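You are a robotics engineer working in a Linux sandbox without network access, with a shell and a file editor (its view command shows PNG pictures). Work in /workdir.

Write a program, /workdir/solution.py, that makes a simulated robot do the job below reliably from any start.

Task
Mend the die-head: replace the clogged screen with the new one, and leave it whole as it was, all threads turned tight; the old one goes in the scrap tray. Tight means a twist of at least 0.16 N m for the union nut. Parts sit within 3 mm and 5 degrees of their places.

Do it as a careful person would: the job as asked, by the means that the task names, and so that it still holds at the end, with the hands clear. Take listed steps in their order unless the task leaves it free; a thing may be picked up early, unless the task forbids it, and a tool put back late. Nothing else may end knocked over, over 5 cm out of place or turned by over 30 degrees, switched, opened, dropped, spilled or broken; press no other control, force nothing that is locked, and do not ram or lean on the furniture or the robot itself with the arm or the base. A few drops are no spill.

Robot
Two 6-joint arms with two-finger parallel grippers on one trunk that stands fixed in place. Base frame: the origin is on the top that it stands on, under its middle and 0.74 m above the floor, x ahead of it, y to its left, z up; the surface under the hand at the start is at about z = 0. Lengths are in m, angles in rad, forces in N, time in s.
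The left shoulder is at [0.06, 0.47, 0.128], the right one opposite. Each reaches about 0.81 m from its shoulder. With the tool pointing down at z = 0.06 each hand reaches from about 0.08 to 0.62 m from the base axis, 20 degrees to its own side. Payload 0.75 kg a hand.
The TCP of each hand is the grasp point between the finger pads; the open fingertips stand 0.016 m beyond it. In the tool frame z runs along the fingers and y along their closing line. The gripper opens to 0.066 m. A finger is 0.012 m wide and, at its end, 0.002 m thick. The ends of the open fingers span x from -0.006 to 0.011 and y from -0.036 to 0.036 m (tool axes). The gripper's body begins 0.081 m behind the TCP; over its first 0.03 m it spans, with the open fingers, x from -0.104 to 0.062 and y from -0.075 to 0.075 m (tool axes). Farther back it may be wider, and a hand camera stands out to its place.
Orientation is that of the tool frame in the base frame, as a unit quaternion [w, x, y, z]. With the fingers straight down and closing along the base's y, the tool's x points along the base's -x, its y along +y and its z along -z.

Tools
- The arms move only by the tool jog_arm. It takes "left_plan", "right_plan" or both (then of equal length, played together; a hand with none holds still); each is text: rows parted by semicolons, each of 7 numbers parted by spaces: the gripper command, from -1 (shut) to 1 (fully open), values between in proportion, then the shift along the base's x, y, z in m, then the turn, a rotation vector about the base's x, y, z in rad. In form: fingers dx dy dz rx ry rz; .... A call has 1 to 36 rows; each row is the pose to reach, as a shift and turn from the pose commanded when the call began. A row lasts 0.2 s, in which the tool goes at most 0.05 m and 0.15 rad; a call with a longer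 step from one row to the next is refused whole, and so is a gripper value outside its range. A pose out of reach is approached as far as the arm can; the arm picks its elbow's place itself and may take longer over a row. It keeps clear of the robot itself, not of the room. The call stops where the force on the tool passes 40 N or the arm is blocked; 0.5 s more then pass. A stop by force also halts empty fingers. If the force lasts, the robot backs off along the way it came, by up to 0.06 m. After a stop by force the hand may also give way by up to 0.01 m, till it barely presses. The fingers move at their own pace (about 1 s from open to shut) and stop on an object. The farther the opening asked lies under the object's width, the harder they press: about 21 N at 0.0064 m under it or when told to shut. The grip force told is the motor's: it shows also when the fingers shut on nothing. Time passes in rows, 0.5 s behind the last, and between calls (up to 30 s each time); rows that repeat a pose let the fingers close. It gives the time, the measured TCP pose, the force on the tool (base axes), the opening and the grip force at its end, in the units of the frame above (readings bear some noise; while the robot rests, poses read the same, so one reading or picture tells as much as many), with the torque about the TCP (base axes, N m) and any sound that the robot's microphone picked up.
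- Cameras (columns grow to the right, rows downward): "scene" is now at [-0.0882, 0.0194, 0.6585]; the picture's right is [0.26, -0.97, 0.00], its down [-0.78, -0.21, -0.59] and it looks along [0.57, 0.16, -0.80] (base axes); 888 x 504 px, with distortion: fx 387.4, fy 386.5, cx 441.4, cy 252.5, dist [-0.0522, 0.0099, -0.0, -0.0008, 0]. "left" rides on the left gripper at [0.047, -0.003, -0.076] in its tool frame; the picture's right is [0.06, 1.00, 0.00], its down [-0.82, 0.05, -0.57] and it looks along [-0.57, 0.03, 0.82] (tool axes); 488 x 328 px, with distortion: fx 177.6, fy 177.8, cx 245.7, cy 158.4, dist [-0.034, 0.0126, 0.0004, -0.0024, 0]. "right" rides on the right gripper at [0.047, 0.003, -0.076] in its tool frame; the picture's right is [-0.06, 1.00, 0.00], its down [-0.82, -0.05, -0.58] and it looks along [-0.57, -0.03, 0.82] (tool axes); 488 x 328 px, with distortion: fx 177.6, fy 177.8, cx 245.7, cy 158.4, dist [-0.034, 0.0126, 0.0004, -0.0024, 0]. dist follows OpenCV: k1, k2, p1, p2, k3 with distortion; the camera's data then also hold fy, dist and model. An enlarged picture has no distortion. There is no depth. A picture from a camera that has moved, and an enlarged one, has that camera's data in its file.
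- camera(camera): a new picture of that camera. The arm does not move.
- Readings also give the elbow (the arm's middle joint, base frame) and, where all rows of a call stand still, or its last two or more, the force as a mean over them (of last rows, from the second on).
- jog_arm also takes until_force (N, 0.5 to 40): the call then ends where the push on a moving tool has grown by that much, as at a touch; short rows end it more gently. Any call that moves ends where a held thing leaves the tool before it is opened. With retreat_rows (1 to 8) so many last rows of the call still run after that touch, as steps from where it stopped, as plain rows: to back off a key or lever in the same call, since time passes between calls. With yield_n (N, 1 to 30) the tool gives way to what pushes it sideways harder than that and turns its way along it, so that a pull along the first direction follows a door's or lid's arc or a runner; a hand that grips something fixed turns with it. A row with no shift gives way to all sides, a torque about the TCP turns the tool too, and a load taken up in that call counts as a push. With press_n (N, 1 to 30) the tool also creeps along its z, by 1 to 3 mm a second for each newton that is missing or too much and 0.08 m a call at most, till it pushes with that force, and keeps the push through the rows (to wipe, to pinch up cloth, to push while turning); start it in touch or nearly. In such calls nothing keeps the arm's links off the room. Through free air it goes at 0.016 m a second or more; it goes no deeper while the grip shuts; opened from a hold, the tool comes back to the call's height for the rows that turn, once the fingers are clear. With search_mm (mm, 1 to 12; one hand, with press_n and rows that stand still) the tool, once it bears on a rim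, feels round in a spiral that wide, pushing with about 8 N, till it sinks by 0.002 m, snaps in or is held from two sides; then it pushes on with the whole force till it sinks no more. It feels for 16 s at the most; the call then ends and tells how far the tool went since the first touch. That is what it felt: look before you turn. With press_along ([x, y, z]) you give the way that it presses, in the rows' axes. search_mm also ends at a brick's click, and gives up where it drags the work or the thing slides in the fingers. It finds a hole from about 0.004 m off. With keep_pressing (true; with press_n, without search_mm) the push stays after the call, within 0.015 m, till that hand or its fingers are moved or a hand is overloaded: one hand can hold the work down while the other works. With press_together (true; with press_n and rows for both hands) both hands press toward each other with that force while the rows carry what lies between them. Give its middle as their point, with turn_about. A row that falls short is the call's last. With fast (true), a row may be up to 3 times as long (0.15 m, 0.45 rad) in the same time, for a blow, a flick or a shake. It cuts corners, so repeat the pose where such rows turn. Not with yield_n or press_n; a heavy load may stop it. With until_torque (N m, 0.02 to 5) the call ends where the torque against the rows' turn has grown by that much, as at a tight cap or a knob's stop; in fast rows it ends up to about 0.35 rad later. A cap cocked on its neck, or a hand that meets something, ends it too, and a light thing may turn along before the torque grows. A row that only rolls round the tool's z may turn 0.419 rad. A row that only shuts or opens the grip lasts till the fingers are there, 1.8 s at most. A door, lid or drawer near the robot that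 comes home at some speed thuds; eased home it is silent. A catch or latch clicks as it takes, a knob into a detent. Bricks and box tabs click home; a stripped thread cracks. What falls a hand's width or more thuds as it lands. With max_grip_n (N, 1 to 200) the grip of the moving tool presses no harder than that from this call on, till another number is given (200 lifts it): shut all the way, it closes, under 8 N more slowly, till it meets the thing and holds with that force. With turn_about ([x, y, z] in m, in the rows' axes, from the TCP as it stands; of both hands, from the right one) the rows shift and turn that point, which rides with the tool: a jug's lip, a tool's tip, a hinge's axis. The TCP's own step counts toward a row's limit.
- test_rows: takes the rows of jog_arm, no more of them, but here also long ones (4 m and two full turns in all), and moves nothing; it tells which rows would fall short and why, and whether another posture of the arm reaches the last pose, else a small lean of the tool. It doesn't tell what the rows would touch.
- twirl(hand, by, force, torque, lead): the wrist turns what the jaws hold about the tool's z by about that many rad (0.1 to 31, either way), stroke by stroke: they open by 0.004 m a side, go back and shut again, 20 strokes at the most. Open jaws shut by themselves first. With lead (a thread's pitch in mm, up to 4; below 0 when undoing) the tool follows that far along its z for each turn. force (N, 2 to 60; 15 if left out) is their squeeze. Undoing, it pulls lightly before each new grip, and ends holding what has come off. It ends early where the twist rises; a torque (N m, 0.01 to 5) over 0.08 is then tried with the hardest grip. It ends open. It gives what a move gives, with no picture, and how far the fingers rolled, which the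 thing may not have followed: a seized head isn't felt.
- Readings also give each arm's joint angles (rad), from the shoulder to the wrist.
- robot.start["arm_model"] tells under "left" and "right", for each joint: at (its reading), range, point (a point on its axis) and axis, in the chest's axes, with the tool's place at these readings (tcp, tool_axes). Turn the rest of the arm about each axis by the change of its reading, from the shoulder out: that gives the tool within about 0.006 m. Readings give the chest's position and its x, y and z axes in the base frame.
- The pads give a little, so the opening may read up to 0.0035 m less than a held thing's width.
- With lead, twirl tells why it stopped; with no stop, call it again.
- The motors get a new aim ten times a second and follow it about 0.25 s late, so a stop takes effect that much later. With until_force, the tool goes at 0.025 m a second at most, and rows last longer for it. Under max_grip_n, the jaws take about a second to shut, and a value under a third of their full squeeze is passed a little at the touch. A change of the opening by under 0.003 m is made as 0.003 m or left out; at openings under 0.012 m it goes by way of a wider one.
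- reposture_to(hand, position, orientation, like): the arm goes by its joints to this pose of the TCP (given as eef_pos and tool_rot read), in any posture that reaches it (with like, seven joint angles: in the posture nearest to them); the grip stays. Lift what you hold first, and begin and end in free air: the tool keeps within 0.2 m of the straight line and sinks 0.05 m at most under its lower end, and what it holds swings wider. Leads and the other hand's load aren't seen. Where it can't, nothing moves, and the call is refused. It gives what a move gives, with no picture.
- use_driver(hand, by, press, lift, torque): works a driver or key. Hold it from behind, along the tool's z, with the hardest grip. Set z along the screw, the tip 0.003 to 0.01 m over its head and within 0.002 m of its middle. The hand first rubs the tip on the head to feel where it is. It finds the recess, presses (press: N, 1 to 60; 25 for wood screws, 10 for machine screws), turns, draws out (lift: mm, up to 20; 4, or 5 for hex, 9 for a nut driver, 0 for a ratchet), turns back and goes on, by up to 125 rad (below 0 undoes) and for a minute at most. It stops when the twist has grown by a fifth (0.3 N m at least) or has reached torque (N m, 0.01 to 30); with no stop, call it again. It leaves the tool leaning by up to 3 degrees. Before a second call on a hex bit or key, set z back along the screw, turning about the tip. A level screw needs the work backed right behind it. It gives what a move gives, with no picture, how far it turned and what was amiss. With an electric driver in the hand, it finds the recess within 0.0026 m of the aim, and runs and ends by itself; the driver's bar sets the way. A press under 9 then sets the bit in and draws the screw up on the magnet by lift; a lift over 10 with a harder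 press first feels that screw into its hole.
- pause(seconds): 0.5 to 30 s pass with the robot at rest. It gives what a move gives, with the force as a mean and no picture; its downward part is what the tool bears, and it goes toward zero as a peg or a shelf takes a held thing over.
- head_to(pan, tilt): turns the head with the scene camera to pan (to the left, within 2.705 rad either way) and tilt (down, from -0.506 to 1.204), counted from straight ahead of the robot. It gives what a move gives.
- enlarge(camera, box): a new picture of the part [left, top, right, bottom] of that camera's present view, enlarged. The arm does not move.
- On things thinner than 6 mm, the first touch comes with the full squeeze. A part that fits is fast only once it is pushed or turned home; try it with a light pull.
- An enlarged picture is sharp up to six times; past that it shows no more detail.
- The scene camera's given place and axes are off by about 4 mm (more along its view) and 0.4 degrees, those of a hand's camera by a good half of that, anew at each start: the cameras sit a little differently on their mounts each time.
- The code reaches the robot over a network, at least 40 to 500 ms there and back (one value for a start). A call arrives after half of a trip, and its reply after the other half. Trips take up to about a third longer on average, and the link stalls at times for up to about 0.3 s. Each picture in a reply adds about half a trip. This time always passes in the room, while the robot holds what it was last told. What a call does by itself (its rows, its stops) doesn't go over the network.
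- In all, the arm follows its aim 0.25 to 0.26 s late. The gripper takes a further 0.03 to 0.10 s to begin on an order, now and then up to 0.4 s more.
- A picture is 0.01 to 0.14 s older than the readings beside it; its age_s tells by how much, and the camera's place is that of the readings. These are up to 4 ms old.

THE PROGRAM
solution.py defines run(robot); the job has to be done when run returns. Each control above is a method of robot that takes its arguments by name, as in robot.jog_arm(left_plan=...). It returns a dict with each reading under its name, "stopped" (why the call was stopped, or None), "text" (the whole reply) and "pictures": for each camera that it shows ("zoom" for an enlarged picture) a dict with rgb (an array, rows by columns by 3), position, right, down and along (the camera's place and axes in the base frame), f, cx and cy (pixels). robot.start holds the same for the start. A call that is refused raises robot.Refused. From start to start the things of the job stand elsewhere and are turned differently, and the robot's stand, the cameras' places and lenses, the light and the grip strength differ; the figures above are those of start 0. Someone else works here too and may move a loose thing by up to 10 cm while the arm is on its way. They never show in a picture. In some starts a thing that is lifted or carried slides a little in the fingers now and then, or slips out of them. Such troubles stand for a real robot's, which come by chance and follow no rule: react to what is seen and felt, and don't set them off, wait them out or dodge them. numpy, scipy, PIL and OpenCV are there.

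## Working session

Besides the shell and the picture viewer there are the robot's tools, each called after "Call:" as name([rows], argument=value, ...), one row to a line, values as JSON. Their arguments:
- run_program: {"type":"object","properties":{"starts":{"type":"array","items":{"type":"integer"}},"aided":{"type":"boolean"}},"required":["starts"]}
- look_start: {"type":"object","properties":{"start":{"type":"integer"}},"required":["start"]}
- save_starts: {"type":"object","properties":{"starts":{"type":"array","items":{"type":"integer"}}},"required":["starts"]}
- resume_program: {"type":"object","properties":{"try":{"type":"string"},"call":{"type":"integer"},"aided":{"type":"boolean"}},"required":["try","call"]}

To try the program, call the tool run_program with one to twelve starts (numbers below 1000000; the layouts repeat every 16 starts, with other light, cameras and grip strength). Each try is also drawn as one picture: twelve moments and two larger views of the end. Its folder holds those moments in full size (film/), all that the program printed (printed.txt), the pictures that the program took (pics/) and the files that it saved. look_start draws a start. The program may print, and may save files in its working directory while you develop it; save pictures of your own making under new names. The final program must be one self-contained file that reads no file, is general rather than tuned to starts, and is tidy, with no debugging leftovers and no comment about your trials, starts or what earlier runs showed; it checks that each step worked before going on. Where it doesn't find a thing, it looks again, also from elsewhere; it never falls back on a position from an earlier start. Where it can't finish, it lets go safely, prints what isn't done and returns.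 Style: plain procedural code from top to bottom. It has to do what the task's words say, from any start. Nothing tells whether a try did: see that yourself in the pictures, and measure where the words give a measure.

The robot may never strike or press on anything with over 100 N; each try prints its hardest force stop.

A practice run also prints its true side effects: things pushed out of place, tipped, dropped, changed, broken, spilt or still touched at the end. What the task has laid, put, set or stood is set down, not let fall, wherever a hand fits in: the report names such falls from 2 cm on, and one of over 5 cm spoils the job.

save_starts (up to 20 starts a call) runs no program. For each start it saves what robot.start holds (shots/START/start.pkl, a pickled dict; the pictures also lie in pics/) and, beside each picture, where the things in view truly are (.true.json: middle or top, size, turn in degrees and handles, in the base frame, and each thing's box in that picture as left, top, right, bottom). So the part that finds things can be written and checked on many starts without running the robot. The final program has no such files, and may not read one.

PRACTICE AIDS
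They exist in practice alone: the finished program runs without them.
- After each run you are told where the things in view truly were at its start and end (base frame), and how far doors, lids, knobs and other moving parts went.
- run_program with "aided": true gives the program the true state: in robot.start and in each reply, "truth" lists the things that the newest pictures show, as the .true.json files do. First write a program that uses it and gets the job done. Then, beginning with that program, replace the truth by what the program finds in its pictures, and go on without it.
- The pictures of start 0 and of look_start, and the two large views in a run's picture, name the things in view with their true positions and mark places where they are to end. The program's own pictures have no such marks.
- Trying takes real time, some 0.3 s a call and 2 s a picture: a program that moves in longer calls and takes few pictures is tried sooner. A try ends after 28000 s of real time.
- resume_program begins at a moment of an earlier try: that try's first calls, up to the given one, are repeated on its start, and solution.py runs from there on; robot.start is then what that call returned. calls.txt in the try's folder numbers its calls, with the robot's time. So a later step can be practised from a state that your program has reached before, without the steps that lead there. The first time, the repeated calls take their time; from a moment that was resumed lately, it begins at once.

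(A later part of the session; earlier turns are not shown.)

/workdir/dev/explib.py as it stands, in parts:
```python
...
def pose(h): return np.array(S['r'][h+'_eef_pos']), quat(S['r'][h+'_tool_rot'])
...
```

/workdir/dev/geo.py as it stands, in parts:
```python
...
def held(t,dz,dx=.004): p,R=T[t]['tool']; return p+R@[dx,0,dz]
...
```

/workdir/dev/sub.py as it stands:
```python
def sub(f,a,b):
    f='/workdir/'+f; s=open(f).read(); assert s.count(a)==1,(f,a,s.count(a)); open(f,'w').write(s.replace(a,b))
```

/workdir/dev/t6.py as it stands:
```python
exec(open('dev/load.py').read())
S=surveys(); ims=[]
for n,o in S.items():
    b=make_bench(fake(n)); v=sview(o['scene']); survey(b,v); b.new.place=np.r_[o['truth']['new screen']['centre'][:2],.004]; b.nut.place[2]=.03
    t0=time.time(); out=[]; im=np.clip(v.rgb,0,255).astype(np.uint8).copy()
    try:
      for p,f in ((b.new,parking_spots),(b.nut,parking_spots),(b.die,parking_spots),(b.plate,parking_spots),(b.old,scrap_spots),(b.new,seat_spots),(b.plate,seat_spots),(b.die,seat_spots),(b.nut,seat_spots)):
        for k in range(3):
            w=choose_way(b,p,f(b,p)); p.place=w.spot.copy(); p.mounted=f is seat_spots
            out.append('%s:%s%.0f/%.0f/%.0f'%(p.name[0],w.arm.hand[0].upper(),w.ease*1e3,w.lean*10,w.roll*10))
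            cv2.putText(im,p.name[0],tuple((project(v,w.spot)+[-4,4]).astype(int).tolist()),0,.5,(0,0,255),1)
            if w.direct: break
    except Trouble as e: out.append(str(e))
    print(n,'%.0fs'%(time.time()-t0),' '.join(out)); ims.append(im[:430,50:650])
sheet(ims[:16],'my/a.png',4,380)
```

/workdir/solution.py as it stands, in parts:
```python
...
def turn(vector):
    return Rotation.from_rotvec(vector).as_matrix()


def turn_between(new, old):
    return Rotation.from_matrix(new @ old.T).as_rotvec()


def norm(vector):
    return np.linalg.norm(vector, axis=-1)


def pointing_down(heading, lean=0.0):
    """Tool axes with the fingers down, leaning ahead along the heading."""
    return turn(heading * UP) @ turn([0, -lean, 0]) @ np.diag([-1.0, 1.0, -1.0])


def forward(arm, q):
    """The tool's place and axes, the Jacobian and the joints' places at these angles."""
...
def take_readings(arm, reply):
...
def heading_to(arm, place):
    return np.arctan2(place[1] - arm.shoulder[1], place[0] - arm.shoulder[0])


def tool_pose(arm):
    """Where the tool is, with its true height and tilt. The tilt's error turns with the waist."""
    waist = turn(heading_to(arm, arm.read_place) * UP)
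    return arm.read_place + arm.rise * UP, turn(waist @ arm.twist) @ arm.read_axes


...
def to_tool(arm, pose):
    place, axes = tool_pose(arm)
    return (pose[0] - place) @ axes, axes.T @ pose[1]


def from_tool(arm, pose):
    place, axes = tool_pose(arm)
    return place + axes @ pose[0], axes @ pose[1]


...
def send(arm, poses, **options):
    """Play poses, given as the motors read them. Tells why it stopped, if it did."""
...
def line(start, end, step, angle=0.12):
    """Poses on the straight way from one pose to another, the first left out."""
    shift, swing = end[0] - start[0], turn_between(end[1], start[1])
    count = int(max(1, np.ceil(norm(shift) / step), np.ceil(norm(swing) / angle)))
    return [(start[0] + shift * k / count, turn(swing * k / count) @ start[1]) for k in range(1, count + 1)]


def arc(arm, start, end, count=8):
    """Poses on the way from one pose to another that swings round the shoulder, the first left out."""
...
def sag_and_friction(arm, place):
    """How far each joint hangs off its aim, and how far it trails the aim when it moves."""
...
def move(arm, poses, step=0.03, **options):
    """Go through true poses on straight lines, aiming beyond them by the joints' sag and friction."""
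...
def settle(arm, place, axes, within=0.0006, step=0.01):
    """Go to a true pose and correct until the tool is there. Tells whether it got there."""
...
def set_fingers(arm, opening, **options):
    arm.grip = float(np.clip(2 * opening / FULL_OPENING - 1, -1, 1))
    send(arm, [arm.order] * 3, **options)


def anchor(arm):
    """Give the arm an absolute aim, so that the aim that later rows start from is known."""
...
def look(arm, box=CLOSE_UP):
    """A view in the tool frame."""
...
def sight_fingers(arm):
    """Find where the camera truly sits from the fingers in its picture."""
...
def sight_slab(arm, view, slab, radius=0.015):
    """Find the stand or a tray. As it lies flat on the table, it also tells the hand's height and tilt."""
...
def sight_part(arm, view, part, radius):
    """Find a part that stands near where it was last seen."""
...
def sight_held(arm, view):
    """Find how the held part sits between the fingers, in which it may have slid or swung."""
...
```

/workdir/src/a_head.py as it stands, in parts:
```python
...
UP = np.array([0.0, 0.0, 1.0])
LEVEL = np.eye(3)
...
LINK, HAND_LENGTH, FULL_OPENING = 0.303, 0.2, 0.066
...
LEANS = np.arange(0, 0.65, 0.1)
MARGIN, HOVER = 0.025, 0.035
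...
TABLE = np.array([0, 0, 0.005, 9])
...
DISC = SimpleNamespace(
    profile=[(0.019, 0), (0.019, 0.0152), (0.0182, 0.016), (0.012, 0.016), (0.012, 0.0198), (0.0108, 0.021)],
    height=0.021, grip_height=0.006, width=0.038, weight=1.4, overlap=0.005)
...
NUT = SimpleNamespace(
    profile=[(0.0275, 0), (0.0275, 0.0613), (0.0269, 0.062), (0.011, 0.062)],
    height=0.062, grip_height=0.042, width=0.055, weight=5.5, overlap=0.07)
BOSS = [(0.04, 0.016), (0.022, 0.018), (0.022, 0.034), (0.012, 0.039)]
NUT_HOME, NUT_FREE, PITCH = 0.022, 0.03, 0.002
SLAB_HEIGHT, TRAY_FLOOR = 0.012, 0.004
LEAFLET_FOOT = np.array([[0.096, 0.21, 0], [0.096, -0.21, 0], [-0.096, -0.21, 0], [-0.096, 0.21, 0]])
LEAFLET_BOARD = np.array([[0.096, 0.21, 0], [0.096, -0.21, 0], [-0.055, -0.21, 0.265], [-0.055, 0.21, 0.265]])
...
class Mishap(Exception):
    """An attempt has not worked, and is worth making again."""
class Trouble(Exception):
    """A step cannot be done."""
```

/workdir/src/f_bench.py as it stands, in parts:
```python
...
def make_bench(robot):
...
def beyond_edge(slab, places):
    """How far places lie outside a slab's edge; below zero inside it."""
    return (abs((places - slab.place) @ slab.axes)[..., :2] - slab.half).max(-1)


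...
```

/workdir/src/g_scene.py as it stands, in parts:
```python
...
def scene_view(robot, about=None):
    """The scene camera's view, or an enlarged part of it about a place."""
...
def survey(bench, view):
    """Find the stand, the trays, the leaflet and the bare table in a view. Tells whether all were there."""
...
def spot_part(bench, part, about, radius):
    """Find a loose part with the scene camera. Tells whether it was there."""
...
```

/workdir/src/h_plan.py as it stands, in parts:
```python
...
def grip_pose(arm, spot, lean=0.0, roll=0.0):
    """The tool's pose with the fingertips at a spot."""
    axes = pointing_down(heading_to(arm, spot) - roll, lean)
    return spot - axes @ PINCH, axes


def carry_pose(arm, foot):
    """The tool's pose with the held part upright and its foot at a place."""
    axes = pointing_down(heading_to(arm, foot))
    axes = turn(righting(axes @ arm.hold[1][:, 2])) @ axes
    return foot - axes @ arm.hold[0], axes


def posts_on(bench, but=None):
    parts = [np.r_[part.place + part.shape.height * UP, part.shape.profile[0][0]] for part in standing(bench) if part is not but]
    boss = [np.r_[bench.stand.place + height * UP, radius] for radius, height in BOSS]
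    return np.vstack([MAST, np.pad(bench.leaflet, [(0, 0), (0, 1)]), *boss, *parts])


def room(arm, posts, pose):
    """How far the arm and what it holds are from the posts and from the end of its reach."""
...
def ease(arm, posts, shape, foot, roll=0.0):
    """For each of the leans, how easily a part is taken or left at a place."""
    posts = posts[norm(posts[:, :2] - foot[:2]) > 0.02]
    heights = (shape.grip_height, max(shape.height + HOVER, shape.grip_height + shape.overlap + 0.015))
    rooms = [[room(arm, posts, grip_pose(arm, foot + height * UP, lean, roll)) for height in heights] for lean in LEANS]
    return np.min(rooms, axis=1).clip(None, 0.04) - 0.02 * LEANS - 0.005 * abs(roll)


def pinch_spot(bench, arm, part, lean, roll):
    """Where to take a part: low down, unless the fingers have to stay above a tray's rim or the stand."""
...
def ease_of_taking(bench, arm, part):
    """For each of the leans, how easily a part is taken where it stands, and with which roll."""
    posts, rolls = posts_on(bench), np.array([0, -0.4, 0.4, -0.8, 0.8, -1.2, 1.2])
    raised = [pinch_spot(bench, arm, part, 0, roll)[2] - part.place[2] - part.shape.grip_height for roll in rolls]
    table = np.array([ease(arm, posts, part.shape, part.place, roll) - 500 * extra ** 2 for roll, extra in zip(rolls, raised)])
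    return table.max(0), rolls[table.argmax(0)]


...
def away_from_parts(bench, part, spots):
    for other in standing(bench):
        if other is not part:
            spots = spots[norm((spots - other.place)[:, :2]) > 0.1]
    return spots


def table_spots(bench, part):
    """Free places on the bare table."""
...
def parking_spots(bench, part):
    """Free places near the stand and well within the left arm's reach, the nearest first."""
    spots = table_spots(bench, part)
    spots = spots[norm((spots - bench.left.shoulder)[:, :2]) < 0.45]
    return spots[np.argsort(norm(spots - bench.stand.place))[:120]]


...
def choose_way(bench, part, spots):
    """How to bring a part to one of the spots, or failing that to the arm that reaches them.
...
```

View /workdir/my/a.png

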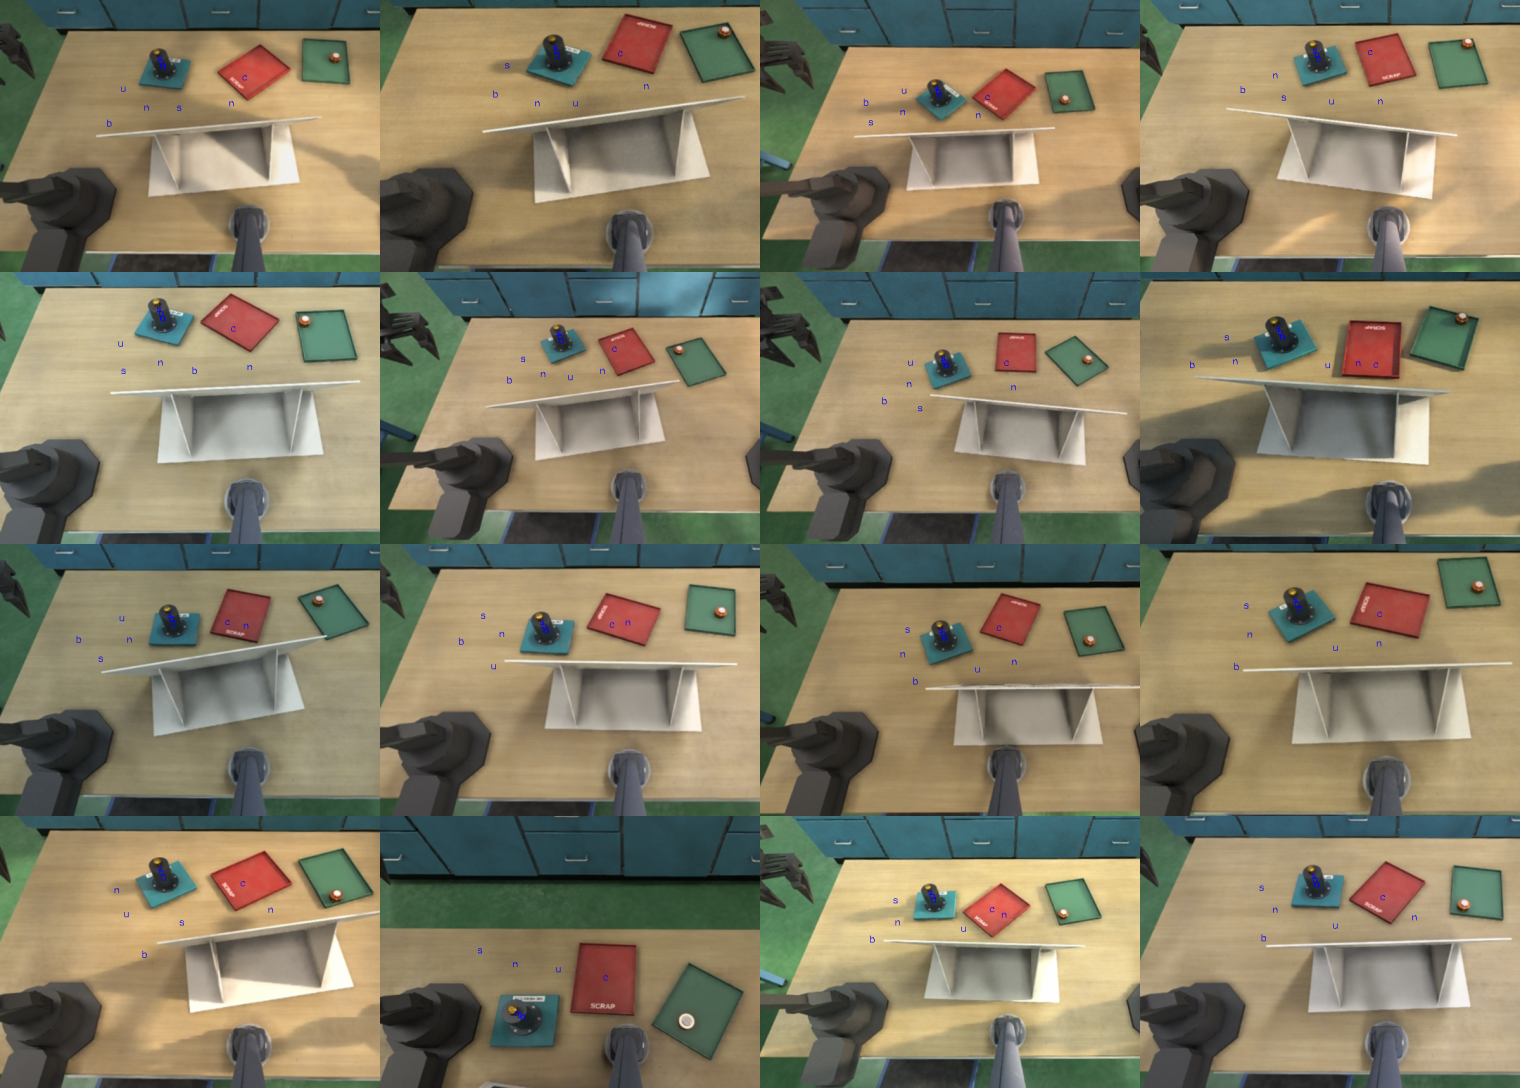

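```bash
cd /workdir && python - <<'E'
exec(open('/workdir/dev/sub.py').read())
sub('src/h_plan.py','''    """Free places near the stand and well within the left arm's reach, the nearest first."""
    spots = table_spots(bench, part)
    spots = spots[norm((spots - bench.left.shoulder)[:, :2]) < 0.45]
''','''    """Free places left of the stand and well within the left arm's reach, the nearest first."""
    spots = table_spots(bench, part)
    seen = (spots - bench.left.shoulder) @ turn(heading_to(bench.left, bench.stand.place) * UP)
    spots = spots[(norm(seen[:, :2]) < 0.45) & (seen[:, 1] > 0.12) & (spots[:, 0] > 0.1)]
''')
sub('src/h_plan.py','0.005 * abs(roll)','0.012 * abs(roll)')
sub('src/h_plan.py','[:, :2]) > 0.1]','[:, :2]) > 0.11]')
E
cat > src/i_handle.py <<'E'
# ---------------------------------------------------------------- handling the parts

def travel(bench, arm, goal):
    """Swing to a pose, as low as what is in the way allows."""
    start, posts = tool_pose(arm), np.vstack([posts_on(bench), TABLE])
    count = 1 + int(max(norm(goal[0] - start[0]) / 0.02, norm(turn_between(goal[1], start[1])) / 0.11))
    poses, lifts = arc(arm, start, goal, count), np.arange(0, 0.25, 0.005)
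    enough = np.clip(min(room(arm, posts, start), room(arm, posts, goal)), 0.015, MARGIN)
    needed = np.array([max(lifts, key=lambda lift: min(room(arm, posts, (place + lift * UP, axes)), enough) - 0.02 * lift)
                       for place, axes in poses])
    hump = np.minimum(np.maximum.accumulate(needed), np.maximum.accumulate(needed[::-1])[::-1])
    way = [(place + lift * UP, axes) for (place, axes), lift in zip(poses, hump)]
    dbg("travel", arm.hand, goal[0] * 1000, "hump %.0f room %.0f" % (hump.max() * 1000, 1000 * min(room(arm, posts, pose) for pose in way)))  # DEV
    move(arm, way[:-1] + [goal])


def rest_pose(arm):
    heading = 0.3 * np.sign(arm.shoulder[1])
    return arm.shoulder * [1, 1, 0] + turn(heading * UP) @ [0.26, 0, 0.22], pointing_down(heading)


def withdraw(bench, but=None):
    """Take the arms out of the way and out of the scene camera's view."""
    for arm in bench.arms:
        if arm is not but and norm(tool_pose(arm)[0] - rest_pose(arm)[0]) > 0.03:
            travel(bench, arm, rest_pose(arm))


def shift_up(arm, by, step):
    place, axes = tool_pose(arm)
    move(arm, [(place + by * UP, axes)], step)


def relax(arm):
    """Stop pressing, pulling and twisting, and leave the weight of what is held to what it stands on."""
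    arm.load = 0.0
    send(arm, line(arm.order, forward(arm, arm.q + sag_and_friction(arm, arm.read_place)[0])[:2], 0.01))


def let_go(arm):
    part, arm.held = arm.held, None
    part.place, part.axes = from_tool(arm, arm.hold)[0], LEVEL
    relax(arm)
    set_fingers(arm, part.shape.width + 0.016)
    shift_up(arm, part.shape.height - part.shape.grip_height + 0.008, 0.008)


def aim_at(bench, arm, part, pose, within):
    """Bring the hand to a pose that goes by the part's place, looking at the part anew after each move."""
    for tries in range(5):
        settle(arm, *pose(), 0.8 * within)
        if not sight_part(bench, arm, look(arm), part) and not sight_part(bench, arm, look(arm, None), part):
            raise Mishap(f"the {part.name} is lost from sight")
        miss = pose()[0] - tool_pose(arm)[0]
        dbg("  aim", miss * 1000)  # DEV
        if norm(miss * [1, 1, 0.7]) < within * (1 + tries / 4):
            return
    raise Mishap(f"the hand does not get to the {part.name}")


def hover_over(bench, arm, part, lean, roll):
    """Bring the open hand over a part and find it there."""
    for _ in range(3):
        expected = part.place
        travel(bench, arm, grip_pose(arm, part.place + (part.shape.height + HOVER) * UP, lean, roll))
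        view = look(arm, None)
        if not sight_part(bench, arm, view, part, 0.045) and not sight_part(bench, arm, view, part, 0.12):
            break
        if norm(part.place - expected) < 0.03:
            for slab in bench.slabs:
                if not part.mounted and abs(beyond_edge(slab, part.place)) < 0.06:
                    sight_slab(bench, arm, view, slab, 0.025)
            return
    raise Mishap(f"the {part.name} is not where it was")


def take(bench, arm, part, lean, roll):
    """Shut the fingers on a part."""
    set_fingers(arm, max(part.shape.width, DISC.width) + 0.016)
    hover_over(bench, arm, part, lean, roll)
    eases, rolls = ease_of_taking(bench, arm, part)
    if eases[LEANS == lean][0] < min(0.005, eases.max() - 0.005):
        raise Mishap(f"the {part.name} has to be taken another way")
    roll = rolls[LEANS == lean][0]
    aim_at(bench, arm, part, lambda: grip_pose(arm, part.place + (part.shape.height + 0.006) * UP, lean, roll), 0.0025)
    aim_at(bench, arm, part, lambda: grip_pose(arm, pinch_spot(bench, arm, part, lean, roll), lean, roll), 0.0012)
    arm.held, arm.hold = part, to_tool(arm, (part.place, part.axes))
    set_fingers(arm, 0)
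    st(arm, "shut"), tr(part.name)  # DEV
    if abs(arm.opening + 0.001 - part.shape.width) > 0.003:
        raise Mishap(f"the {part.name} is badly gripped")
    arm.load = part.shape.weight


def off_axis(bench, arm):
    """Where the held part's foot is from the middle of the stand."""
    view = look(arm)
    sight_held(arm, view)
    if not sight_slab(bench, arm, view, bench.stand) and not sight_slab(bench, arm, look(arm, None), bench.stand, 0.04):
        raise Mishap("the die-head is not where it was")
    dbg("  off axis", (from_tool(arm, arm.hold)[0] - bench.stand.place) * 1000, np.degrees(from_tool(arm, arm.hold)[1][:2, 2])), tr(arm.held.name, "stand")  # DEV
    return from_tool(arm, arm.hold)[0] - bench.stand.place


def hold_on_axis(bench, arm, height, within):
    """Bring the held part's foot to a height on the stand's axis."""
    for tries in range(6):
        settle(arm, *carry_pose(arm, bench.stand.place + height * UP), 0.8 * within, 0.006)
        if norm((off_axis(bench, arm) - height * UP) * [1, 1, 0.3]) < within * (1 + tries / 6):
            return
    raise Mishap(f"the {arm.held.name} cannot be lined up")


def lift(bench, arm):
    """Lift the held part clear of where it stood."""
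    part = arm.held
    if part.mounted:
        shift_up(arm, 0.008, 0.002)
        if off_axis(bench, arm)[2] < part.place[2] + 0.002:
            shift_up(arm, 0.008, 0.002)
            if off_axis(bench, arm)[2] < part.place[2] + 0.002:
                raise Mishap(f"the {part.name} does not come off")
        for height in np.arange(0.025, part.shape.overlap + 0.01, 0.025):
            hold_on_axis(bench, arm, part.seat + height, 0.002)
        move(arm, [carry_pose(arm, bench.stand.place + (part.seat + part.shape.overlap + 0.018) * UP)], 0.006)
        part.mounted = False
    else:
        shift_up(arm, 0.028, 0.006)
    sight_held(arm, look(arm))


def touch_down(arm):
    """Lower the hand until what it holds stands."""
    for _ in range(8):
        before = arm.read_place[2]
        send(arm, line(arm.order, (arm.order[0] - 0.004 * UP, arm.order[1]), 0.002))
        dbg("  down %.1f" % ((before - arm.read_place[2]) * 1000), from_tool(arm, arm.hold)[0] * 1000)  # DEV
        if before - arm.read_place[2] < 0.0015:
            return
    raise Mishap(f"the {arm.held.name} finds no ground")


def set_down(bench, arm, spot):
    """Stand the held part on the table or in the scrap tray."""
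    part, in_tray = arm.held, (spot - bench.scrap.place) @ bench.scrap.axes
    travel(bench, arm, carry_pose(arm, spot + 0.028 * UP))
    sight_held(arm, look(arm))
    if beyond_edge(bench.scrap, spot) < 0:
        if not sight_slab(bench, arm, look(arm, None), bench.scrap, 0.04):
            raise Mishap("the scrap tray is not where it was")
        spot = bench.scrap.place + bench.scrap.axes @ in_tray
    move(arm, [carry_pose(arm, spot + height * UP) for height in (0.02, 0.003)], 0.005)
    touch_down(arm)
    let_go(arm)
    if not sight_part(bench, arm, look(arm), part):
        raise Mishap(f"the {part.name} does not stand where it was put")


def mount(bench, arm):
    """Put the held part in its place on the stand."""
    part = arm.held
    entry = part.seat + part.shape.overlap
    travel(bench, arm, carry_pose(arm, bench.stand.place + (entry + 0.018) * UP))
    off_axis(bench, arm)
    hold_on_axis(bench, arm, entry + 0.012, 0.002)
    for height in np.arange(entry + 0.004, part.seat + 0.005, -0.021):
        hold_on_axis(bench, arm, height, 0.0009)
    move(arm, [carry_pose(arm, bench.stand.place + (part.seat - 0.003) * UP)], 0.002)
    off_axis(bench, arm)
    part.mounted = True
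    let_go(arm)
    if not sight_part(bench, arm, look(arm), part) or not is_seated(bench, part):
        raise Mishap(f"the {part.name} does not sit in its place")


def is_seated(bench, part):
    miss = part.place - bench.stand.place - part.seat * UP
    return norm(miss[:2]) < 0.0025 and miss[2] < 0.0015 and norm(part.axes[:2, 2]) < 0.045


def bring(bench, part, spots):
    """Bring a part to one of the spots that a function gives, from arm to arm if need be."""
    for _ in range(3):
        way = choose_way(bench, part, spots(bench, part))
        withdraw(bench, but=way.arm)
        take(bench, way.arm, part, way.lean, way.roll)
        lift(bench, way.arm)
        if way.direct and spots is seat_spots:
            mount(bench, way.arm)
        else:
            set_down(bench, way.arm, way.spot)
        tr(part.name, "stand")  # DEV
        shift_up(way.arm, 0.02, 0.01)
        if way.direct:
            return
    raise Trouble(f"the {part.name} is out of reach")


E
cat > src/j_thread.py <<'E'
# ---------------------------------------------------------------- turning the nut

def come_to_nut(bench, arm):
    set_fingers(arm, FULL_OPENING)
    lean = LEANS[ease(arm, posts_on(bench), NUT, bench.nut.place).argmax()]
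    hover_over(bench, arm, bench.nut, lean, 0)
    aim_at(bench, arm, bench.nut, lambda: grip_pose(arm, bench.nut.place + (NUT.height + 0.008) * UP), 0.002)


def grip_nut(bench, arm, roll):
    """Wind the wrist to a roll above the nut, and grip the nut from there."""
    nut = bench.nut
    above = nut.place + (NUT.height + 0.005) * UP
    now = np.arctan2(*(pointing_down(heading_to(arm, nut.place)).T @ tool_pose(arm)[1])[1::-1, 0])
    move(arm, [grip_pose(arm, above, 0, each) for each in np.linspace(now, roll, 2 + int(abs(roll - now) / 0.118))], 0.008)
    aim_at(bench, arm, nut, lambda: grip_pose(arm, nut.place + NUT.grip_height * UP, 0, roll), 0.0015)
    set_fingers(arm, 0)
    if abs(arm.opening + 0.001 - NUT.width) > 0.003:
        raise Mishap("the union nut is badly gripped")


def turn_nut(bench, arm, angle):
    """Turn the gripped nut, clockwise for an angle above zero. Gives the twist that the wrist reads."""
    (place, axes), middle = tool_pose(arm), bench.stand.place
    shares = np.linspace(0, angle, 2 + int(abs(angle) / 0.118))[1:]
    move(arm, [(middle + turn(-share * UP) @ (place - middle) - share * PITCH / (2 * np.pi) * UP, turn(-share * UP) @ axes)
               for share in shares])
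    dbg("turned %.2f" % angle, arm.reply[arm.hand + "_torque"], arm.reply[arm.hand + "_contact_force"], arm.opening)  # DEV
    return arm.reply[arm.hand + "_torque"][2]


def release_nut(bench, arm):
    """Let the nut go. Gives the height of its foot."""
    relax(arm)
    set_fingers(arm, FULL_OPENING)
    if not sight_part(bench, arm, look(arm), bench.nut) and not sight_part(bench, arm, look(arm, None), bench.nut):
        raise Mishap("the union nut is lost from sight")
    dbg("NUT %.2f" % (bench.nut.place[2] * 1000), to_tool(arm, (bench.nut.place + NUT.grip_height * UP, LEVEL))[0] * 1000), tr("nut", "stand")  # DEV
    return bench.nut.place[2]


def leave_nut(bench, arm):
    shift_up(arm, NUT.height - NUT.grip_height + 0.012, 0.008)
    move(arm, [grip_pose(arm, bench.nut.place + (NUT.height + HOVER) * UP, 0.2)])


def unscrew(bench):
    """Turn the nut until it has risen off its thread, and a stroke more."""
    arm = bench.left
    come_to_nut(bench, arm)
    for _ in range(16):
        last = bench.nut.place[2] > NUT_FREE - 0.0006
        grip_nut(bench, arm, STROKE / 2)
        turn_nut(bench, arm, -STROKE)
        release_nut(bench, arm)
        if last:
            return leave_nut(bench, arm)
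    raise Mishap("the union nut does not come undone")


def turn_to_stop(bench, arm):
    """Make a stroke in short steps, feeling for the nut's seat. Tells whether the nut is tight."""
    turned, firm = 0.0, 0
    twist = 0.0
    while turned < STROKE:
        step = 0.2 if twist < 0.07 and not firm else 0.05
        twist = turn_nut(bench, arm, step) - bench.running_twist
        turned += step
        firm += twist > TIGHT
        if firm >= 4 or twist > 2 * TIGHT:
            return True
    return False


def screw_down(bench):
    """Run the nut down its thread and tighten it."""
    arm = bench.left
    come_to_nut(bench, arm)
    twists = []
    for _ in range(16):
        grip_nut(bench, arm, -STROKE / 2)
        if bench.nut.place[2] > NUT_HOME + 0.0016:
            twists.append(turn_nut(bench, arm, STROKE))
            bench.running_twist = np.median(twists)
            release_nut(bench, arm)
        else:
            tight = turn_to_stop(bench, arm)
            if release_nut(bench, arm) < NUT_HOME + 0.001 and tight:
                return leave_nut(bench, arm)
    raise Mishap("the union nut does not run down its thread")


E
cat > src/k_main.py <<'E'
# ---------------------------------------------------------------- the job

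def look_over_bench(bench):
    """Find the stand and the trays, with the head turned another way where one view does not do."""
    for pan, tilt in ((0, 1.15), (0.25, 1.05), (-0.25, 1.05), (0, 0.85)):
        bench.robot.head_to(pan=pan, tilt=tilt)
        if survey(bench, scene_view(bench.robot)):
            return
    raise Trouble("the die-head and the trays cannot be found")


def get_ready(bench):
    for arm in bench.arms:
        anchor(arm)
        move(arm, arc(arm, tool_pose(arm), rest_pose(arm)))
        sight_fingers(arm)
    look_over_bench(bench)
    if not spot_part(bench, bench.new, bench.spares.place, 0.12) and not spot_part(bench, bench.new, bench.spares.place, 0.24):
        raise Mishap("the new screen cannot be found")


def run(robot):
    bench = make_bench(robot)
    steps = [("find the things", get_ready),
             ("fetch the new screen", bring, bench.new, parking_spots),
             ("undo the union nut", unscrew)]
    steps += [(f"take off the {part.name}", bring, part, parking_spots) for part in (bench.nut, bench.die, bench.plate)]
    steps += [("put the clogged screen in the scrap tray", bring, bench.old, scrap_spots)]
    steps += [(f"put on the {part.name}", bring, part, seat_spots) for part in (bench.new, bench.plate, bench.die, bench.nut)]
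    steps += [("tighten the union nut", screw_down), ("clear the hands", withdraw)]
    steps = dev_resume(bench, steps)  # DEV
    for words, action, *arguments in steps:
        dev_step(bench, words)  # DEV
        action(bench, *arguments)


E
python - <<'E'
exec(open('/workdir/dev/sub.py').read())
sub('src/a_head.py','NUT_HOME, NUT_FREE, PITCH = 0.022, 0.03, 0.002\n','NUT_HOME, NUT_FREE, PITCH = 0.022, 0.03, 0.002\nSTROKE, TIGHT = 3.2, 0.2\n')
E
cat > dev/dbg.py <<'E'
import pickle, time, traceback, os
np.set_printoptions(precision=1, suppress=True, linewidth=200)
LOG = []
TRUTH = {}
NOTES = []
CALLS = [0]
RESUME = None
BENCH = [None]
def dbg(*a): NOTES.append('[%d] ' % CALLS[0] + ' '.join(str(x) for x in a))
def save_log():
    pickle.dump(LOG, open('log.pkl', 'wb')); open('notes.txt', 'w').write('\n'.join(NOTES) + '\n')
NAMES = ('left', 'right', 'stand', 'scrap', 'spares', 'old', 'new', 'plate', 'die', 'nut')
def freeze(b, full=False):
    if b is None: return None
    S = {n: {k: v for k, v in vars(getattr(b, n)).items() if k not in ('robot', 'reply', 'outline', 'shape', 'held')} for n in NAMES}
    S['held'] = {a.hand: a.held and a.held.name for a in b.arms}
    S['rest'] = {k: v for k, v in vars(b).items() if k not in NAMES + ('robot', 'arms', 'slabs', 'parts') and (full or k != 'bare')}
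    return pickle.loads(pickle.dumps(S))
def thaw(b, S):
    for n in NAMES: vars(getattr(b, n)).update(pickle.loads(pickle.dumps(S[n])))
    vars(b).update(S['rest'])
    for a in b.arms: a.held = next((p for p in b.parts if p.name == S['held'][a.hand]), None)
def small(picture):
    p = dict(picture); p['rgb'] = cv2.imencode('.png', np.asarray(p['rgb'], np.uint8))[1]; return p
def dev_look(arm, picture): LOG.append(dict(call=CALLS[0], pic=small(picture), hand=arm.hand, bench=freeze(BENCH[0]), truth=dict(TRUTH)))
def dev_scene(picture): LOG.append(dict(call=CALLS[0], pic=small(picture), hand=None, bench=freeze(BENCH[0]), truth=dict(TRUTH)))
def tr(*names):
    if TRUTH: dbg('    truth', [(n, t.get('centre'), t.get('yaw'), t.get('tilt')) for n, t in TRUTH.items() if any(k in n for k in names)])
def st(arm, tag):
    r = arm.reply; h = arm.hand
    dbg(tag, 't', r['t'], 'p', tool_pose(arm)[0] * 1e3, 'F', r[h + '_contact_force'], 'open', arm.opening, r[h + '_gripper_force'])
class Spy:
    def __init__(s, robot):
        s.robot = robot; s.start = robot.start; s.Refused = robot.Refused; s.t = 0
        for t in robot.start.get('truth') or []: TRUTH[t['name']] = t
        if RESUME: s.start = pickle.load(open(os.path.dirname(RESUME) + '/first.pkl', 'rb'))
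        pickle.dump(dict(s.start), open('first.pkl', 'wb'))
    def __getattr__(s, name):
        def call(**k):
            CALLS[0] += 1
            r = getattr(s.robot, name)(**k); s.t = r.get('t', s.t)
            for t in r.get('truth') or []: TRUTH[t['name']] = t
            odd = [l for l in r['text'].split('\n') if 'sound' in l.lower() or 'heard' in l.lower()]
            if r.get('stopped') or odd: dbg('!!', name, r.get('stopped'), odd)
            return r
        return call
def dev_resume(bench, steps):
    BENCH[0] = bench
    if not RESUME: return steps
    words, CALLS[0], S = pickle.load(open(RESUME, 'rb')); thaw(bench, S); r = bench.robot.pause(seconds=.5)
    for a in bench.arms: take_readings(a, r)
    return steps[[s[0] for s in steps].index(words):]
def dev_step(bench, words):
    dbg('=====', words, 't', bench.robot.t); pickle.dump((words, CALLS[0], freeze(bench, True)), open('at%d.pkl' % CALLS[0], 'wb'))
true_run = run
def run(robot):
    robot = Spy(robot)
    try: true_run(robot); print('ENDED', CALLS[0], 't', robot.t)
    except Exception as e:
        dbg(traceback.format_exc()); print('CRASH', CALLS[0], repr(e))
    finally: save_log()
E
cat > dev/build.sh <<'E'
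#!/bin/bash
# usage: dev/build.sh [runs/NNN_startK/atCALL.pkl]
cd /workdir; cat src/*.py dev/dbg.py > solution.py
[ -n "$1" ] && echo "RESUME = '/workdir/$1'" >> solution.py
python -c "import ast;ast.parse(open('solution.py').read())"; python -m pyflakes solution.py 2>/dev/null
true
E
chmod +x dev/build.sh; dev/build.sh; python dev/t6.py | head -20; df -h /workdir | tail -1
```

```text
16 4s n:R30/4/0 n:L38/1/0 u:L40/0/0 s:L40/0/0 b:L40/0/0 c:L30/4/0 n:L33/0/0 b:L40/0/0 s:L40/0/0 u:L40/0/0
17 5s n:R27/2/0 n:L30/4/0 u:L38/1/0 s:L40/0/0 b:L40/0/0 c:L26/5/0 n:L36/0/0 b:L40/0/0 s:L40/0/0 u:L38/1/0
18 5s n:R14/5/0 n:L33/3/0 u:L40/0/0 s:L40/0/0 b:L40/0/0 c:L18/6/0 n:L32/0/-4 b:L40/0/0 s:L40/0/0 u:L40/0/0
19 5s n:R23/3/0 n:L26/5/0 u:L37/1/0 s:L38/1/0 b:L38/0/0 c:L15/6/0 n:L38/0/0 b:L38/0/0 s:L38/1/0 u:L37/1/0
20 5s n:R26/2/0 n:L32/4/0 u:L36/2/0 s:L36/2/0 b:L38/1/0 c:L29/5/0 n:L30/0/-4 b:L38/1/0 s:L36/2/0 u:L36/2/0
21 4s n:R12/6/-4 n:L38/1/0 u:L36/2/0 s:L36/2/0 b:L37/1/0 c:L27/5/0 n:L29/1/-4 b:L38/1/0 s:L36/2/0 u:L36/2/0
22 5s n:R34/0/0 n:L36/2/0 u:L40/0/0 s:L40/0/0 b:L40/0/0 c:L28/4/0 n:L33/1/-4 b:L40/0/0 s:L40/0/0 u:L40/0/0
23 5s n:R23/5/4 n:L25/6/0 u:L40/0/0 s:L40/0/0 b:L40/0/0 c:L27/4/0 n:L39/0/0 b:L40/0/0 s:L40/0/0 u:L40/0/0
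24 5s n:R29/4/0 n:L32/4/0 u:L40/0/0 s:L40/0/0 b:L40/0/0 c:L33/2/0 n:L31/0/-4 b:L40/0/0 s:L40/0/0 u:L40/0/0
25 5s n:R31/4/0 n:L32/4/0 u:L40/0/0 s:L40/0/0 b:L40/0/0 c:L33/2/0 n:L35/0/-4 b:L40/0/0 s:L40/0/0 u:L40/0/0
26 5s n:R35/1/0 n:L38/1/0 u:L40/0/0 s:L40/0/0 b:L40/0/0 c:L30/3/0 n:L31/0/0 b:L40/0/0 s:L40/0/0 u:L40/0/0
27 5s n:R31/3/0 n:L38/1/0 u:L40/0/0 s:L40/0/0 b:L40/0/0 c:L33/2/0 n:L31/0/-4 b:L40/0/0 s:L40/0/0 u:L40/0/0
28 5s n:R20/2/0 n:L22/4/0 u:L40/0/0 s:L40/0/0 b:L40/0/0 c:L31/4/0 n:L36/0/0 b:L40/0/0 s:L40/0/0 u:L40/0/0
29 3s n:L31/4/0 u:L40/0/0 s:L40/0/0 b:L40/0/0 c:L40/0/0 n:L35/0/4 b:L40/0/0 s:L40/0/0 u:L40/0/0
30 5s n:R25/3/0 n:L30/5/0 u:L40/0/0 s:L40/0/0 b:L40/0/0 c:L37/0/0 n:L32/0/0 b:L40/0/0 s:L40/0/0 u:L40/0/0
31 5s n:R20/0/0 n:L25/5/4 u:L40/0/0 s:L40/0/0 b:L40/0/0 c:L33/3/0 n:L31/0/0 b:L40/0/0 s:L40/0/0 u:L40/0/0
45 3s n:L31/4/0 u:L40/0/0 s:L40/0/0 b:L40/0/0 c:L40/0/0 n:L36/0/0 b:L40/0/0 s:L40/0/0 u:L40/0/0
61 3s n:L31/4/0 u:L40/0/0 s:L40/0/0 b:L40/0/0 c:L40/0/0 n:L40/0/0 b:L40/0/0 s:L40/0/0 u:L40/0/0
/dev/vda        252G  2.0G   80G   3% /
```

Call:
run_program(starts=[2], aided=true)

```text
start 2: the program ran to its end; ended at 956 s after 520 calls; force stops 0; side effects: none; picture: runs/021_start2/film.png
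truly, at the start (base frame, m): die head stand middle [0.44, 0.249, 0.02], turned 49.0 degrees; new screen middle [0.438, -0.222, 0.015], turned 7.0 degrees; strand die middle [0.44, 0.249, 0.083], turned 49.0 degrees; union nut middle [0.44, 0.249, 0.053], turned 49.0 degrees; scrap tray top [0.477, 0.007, 0.004], turned -131.0 degrees; die head leaflet middle [0.191, 0.109, 0.133], turned 93.0 degrees; scrap tray middle [0.477, 0.007, 0.006], turned -131.0 degrees; spares tray middle [0.489, -0.246, 0.006], turned 96.0 degrees
truly, at the end (base frame, m): die head stand middle [0.44, 0.249, 0.02], turned 49.0 degrees; strand die middle [0.439, 0.25, 0.083], turned 50.0 degrees; union nut middle [0.44, 0.249, 0.053], turned -94.0 degrees; clogged screen middle [0.458, 0.074, 0.015], turned 35.0 degrees; scrap tray top [0.477, 0.007, 0.004], turned -131.0 degrees; spares tray middle [0.489, -0.246, 0.006], turned 96.0 degrees
ENDED 520 t 955.7
```

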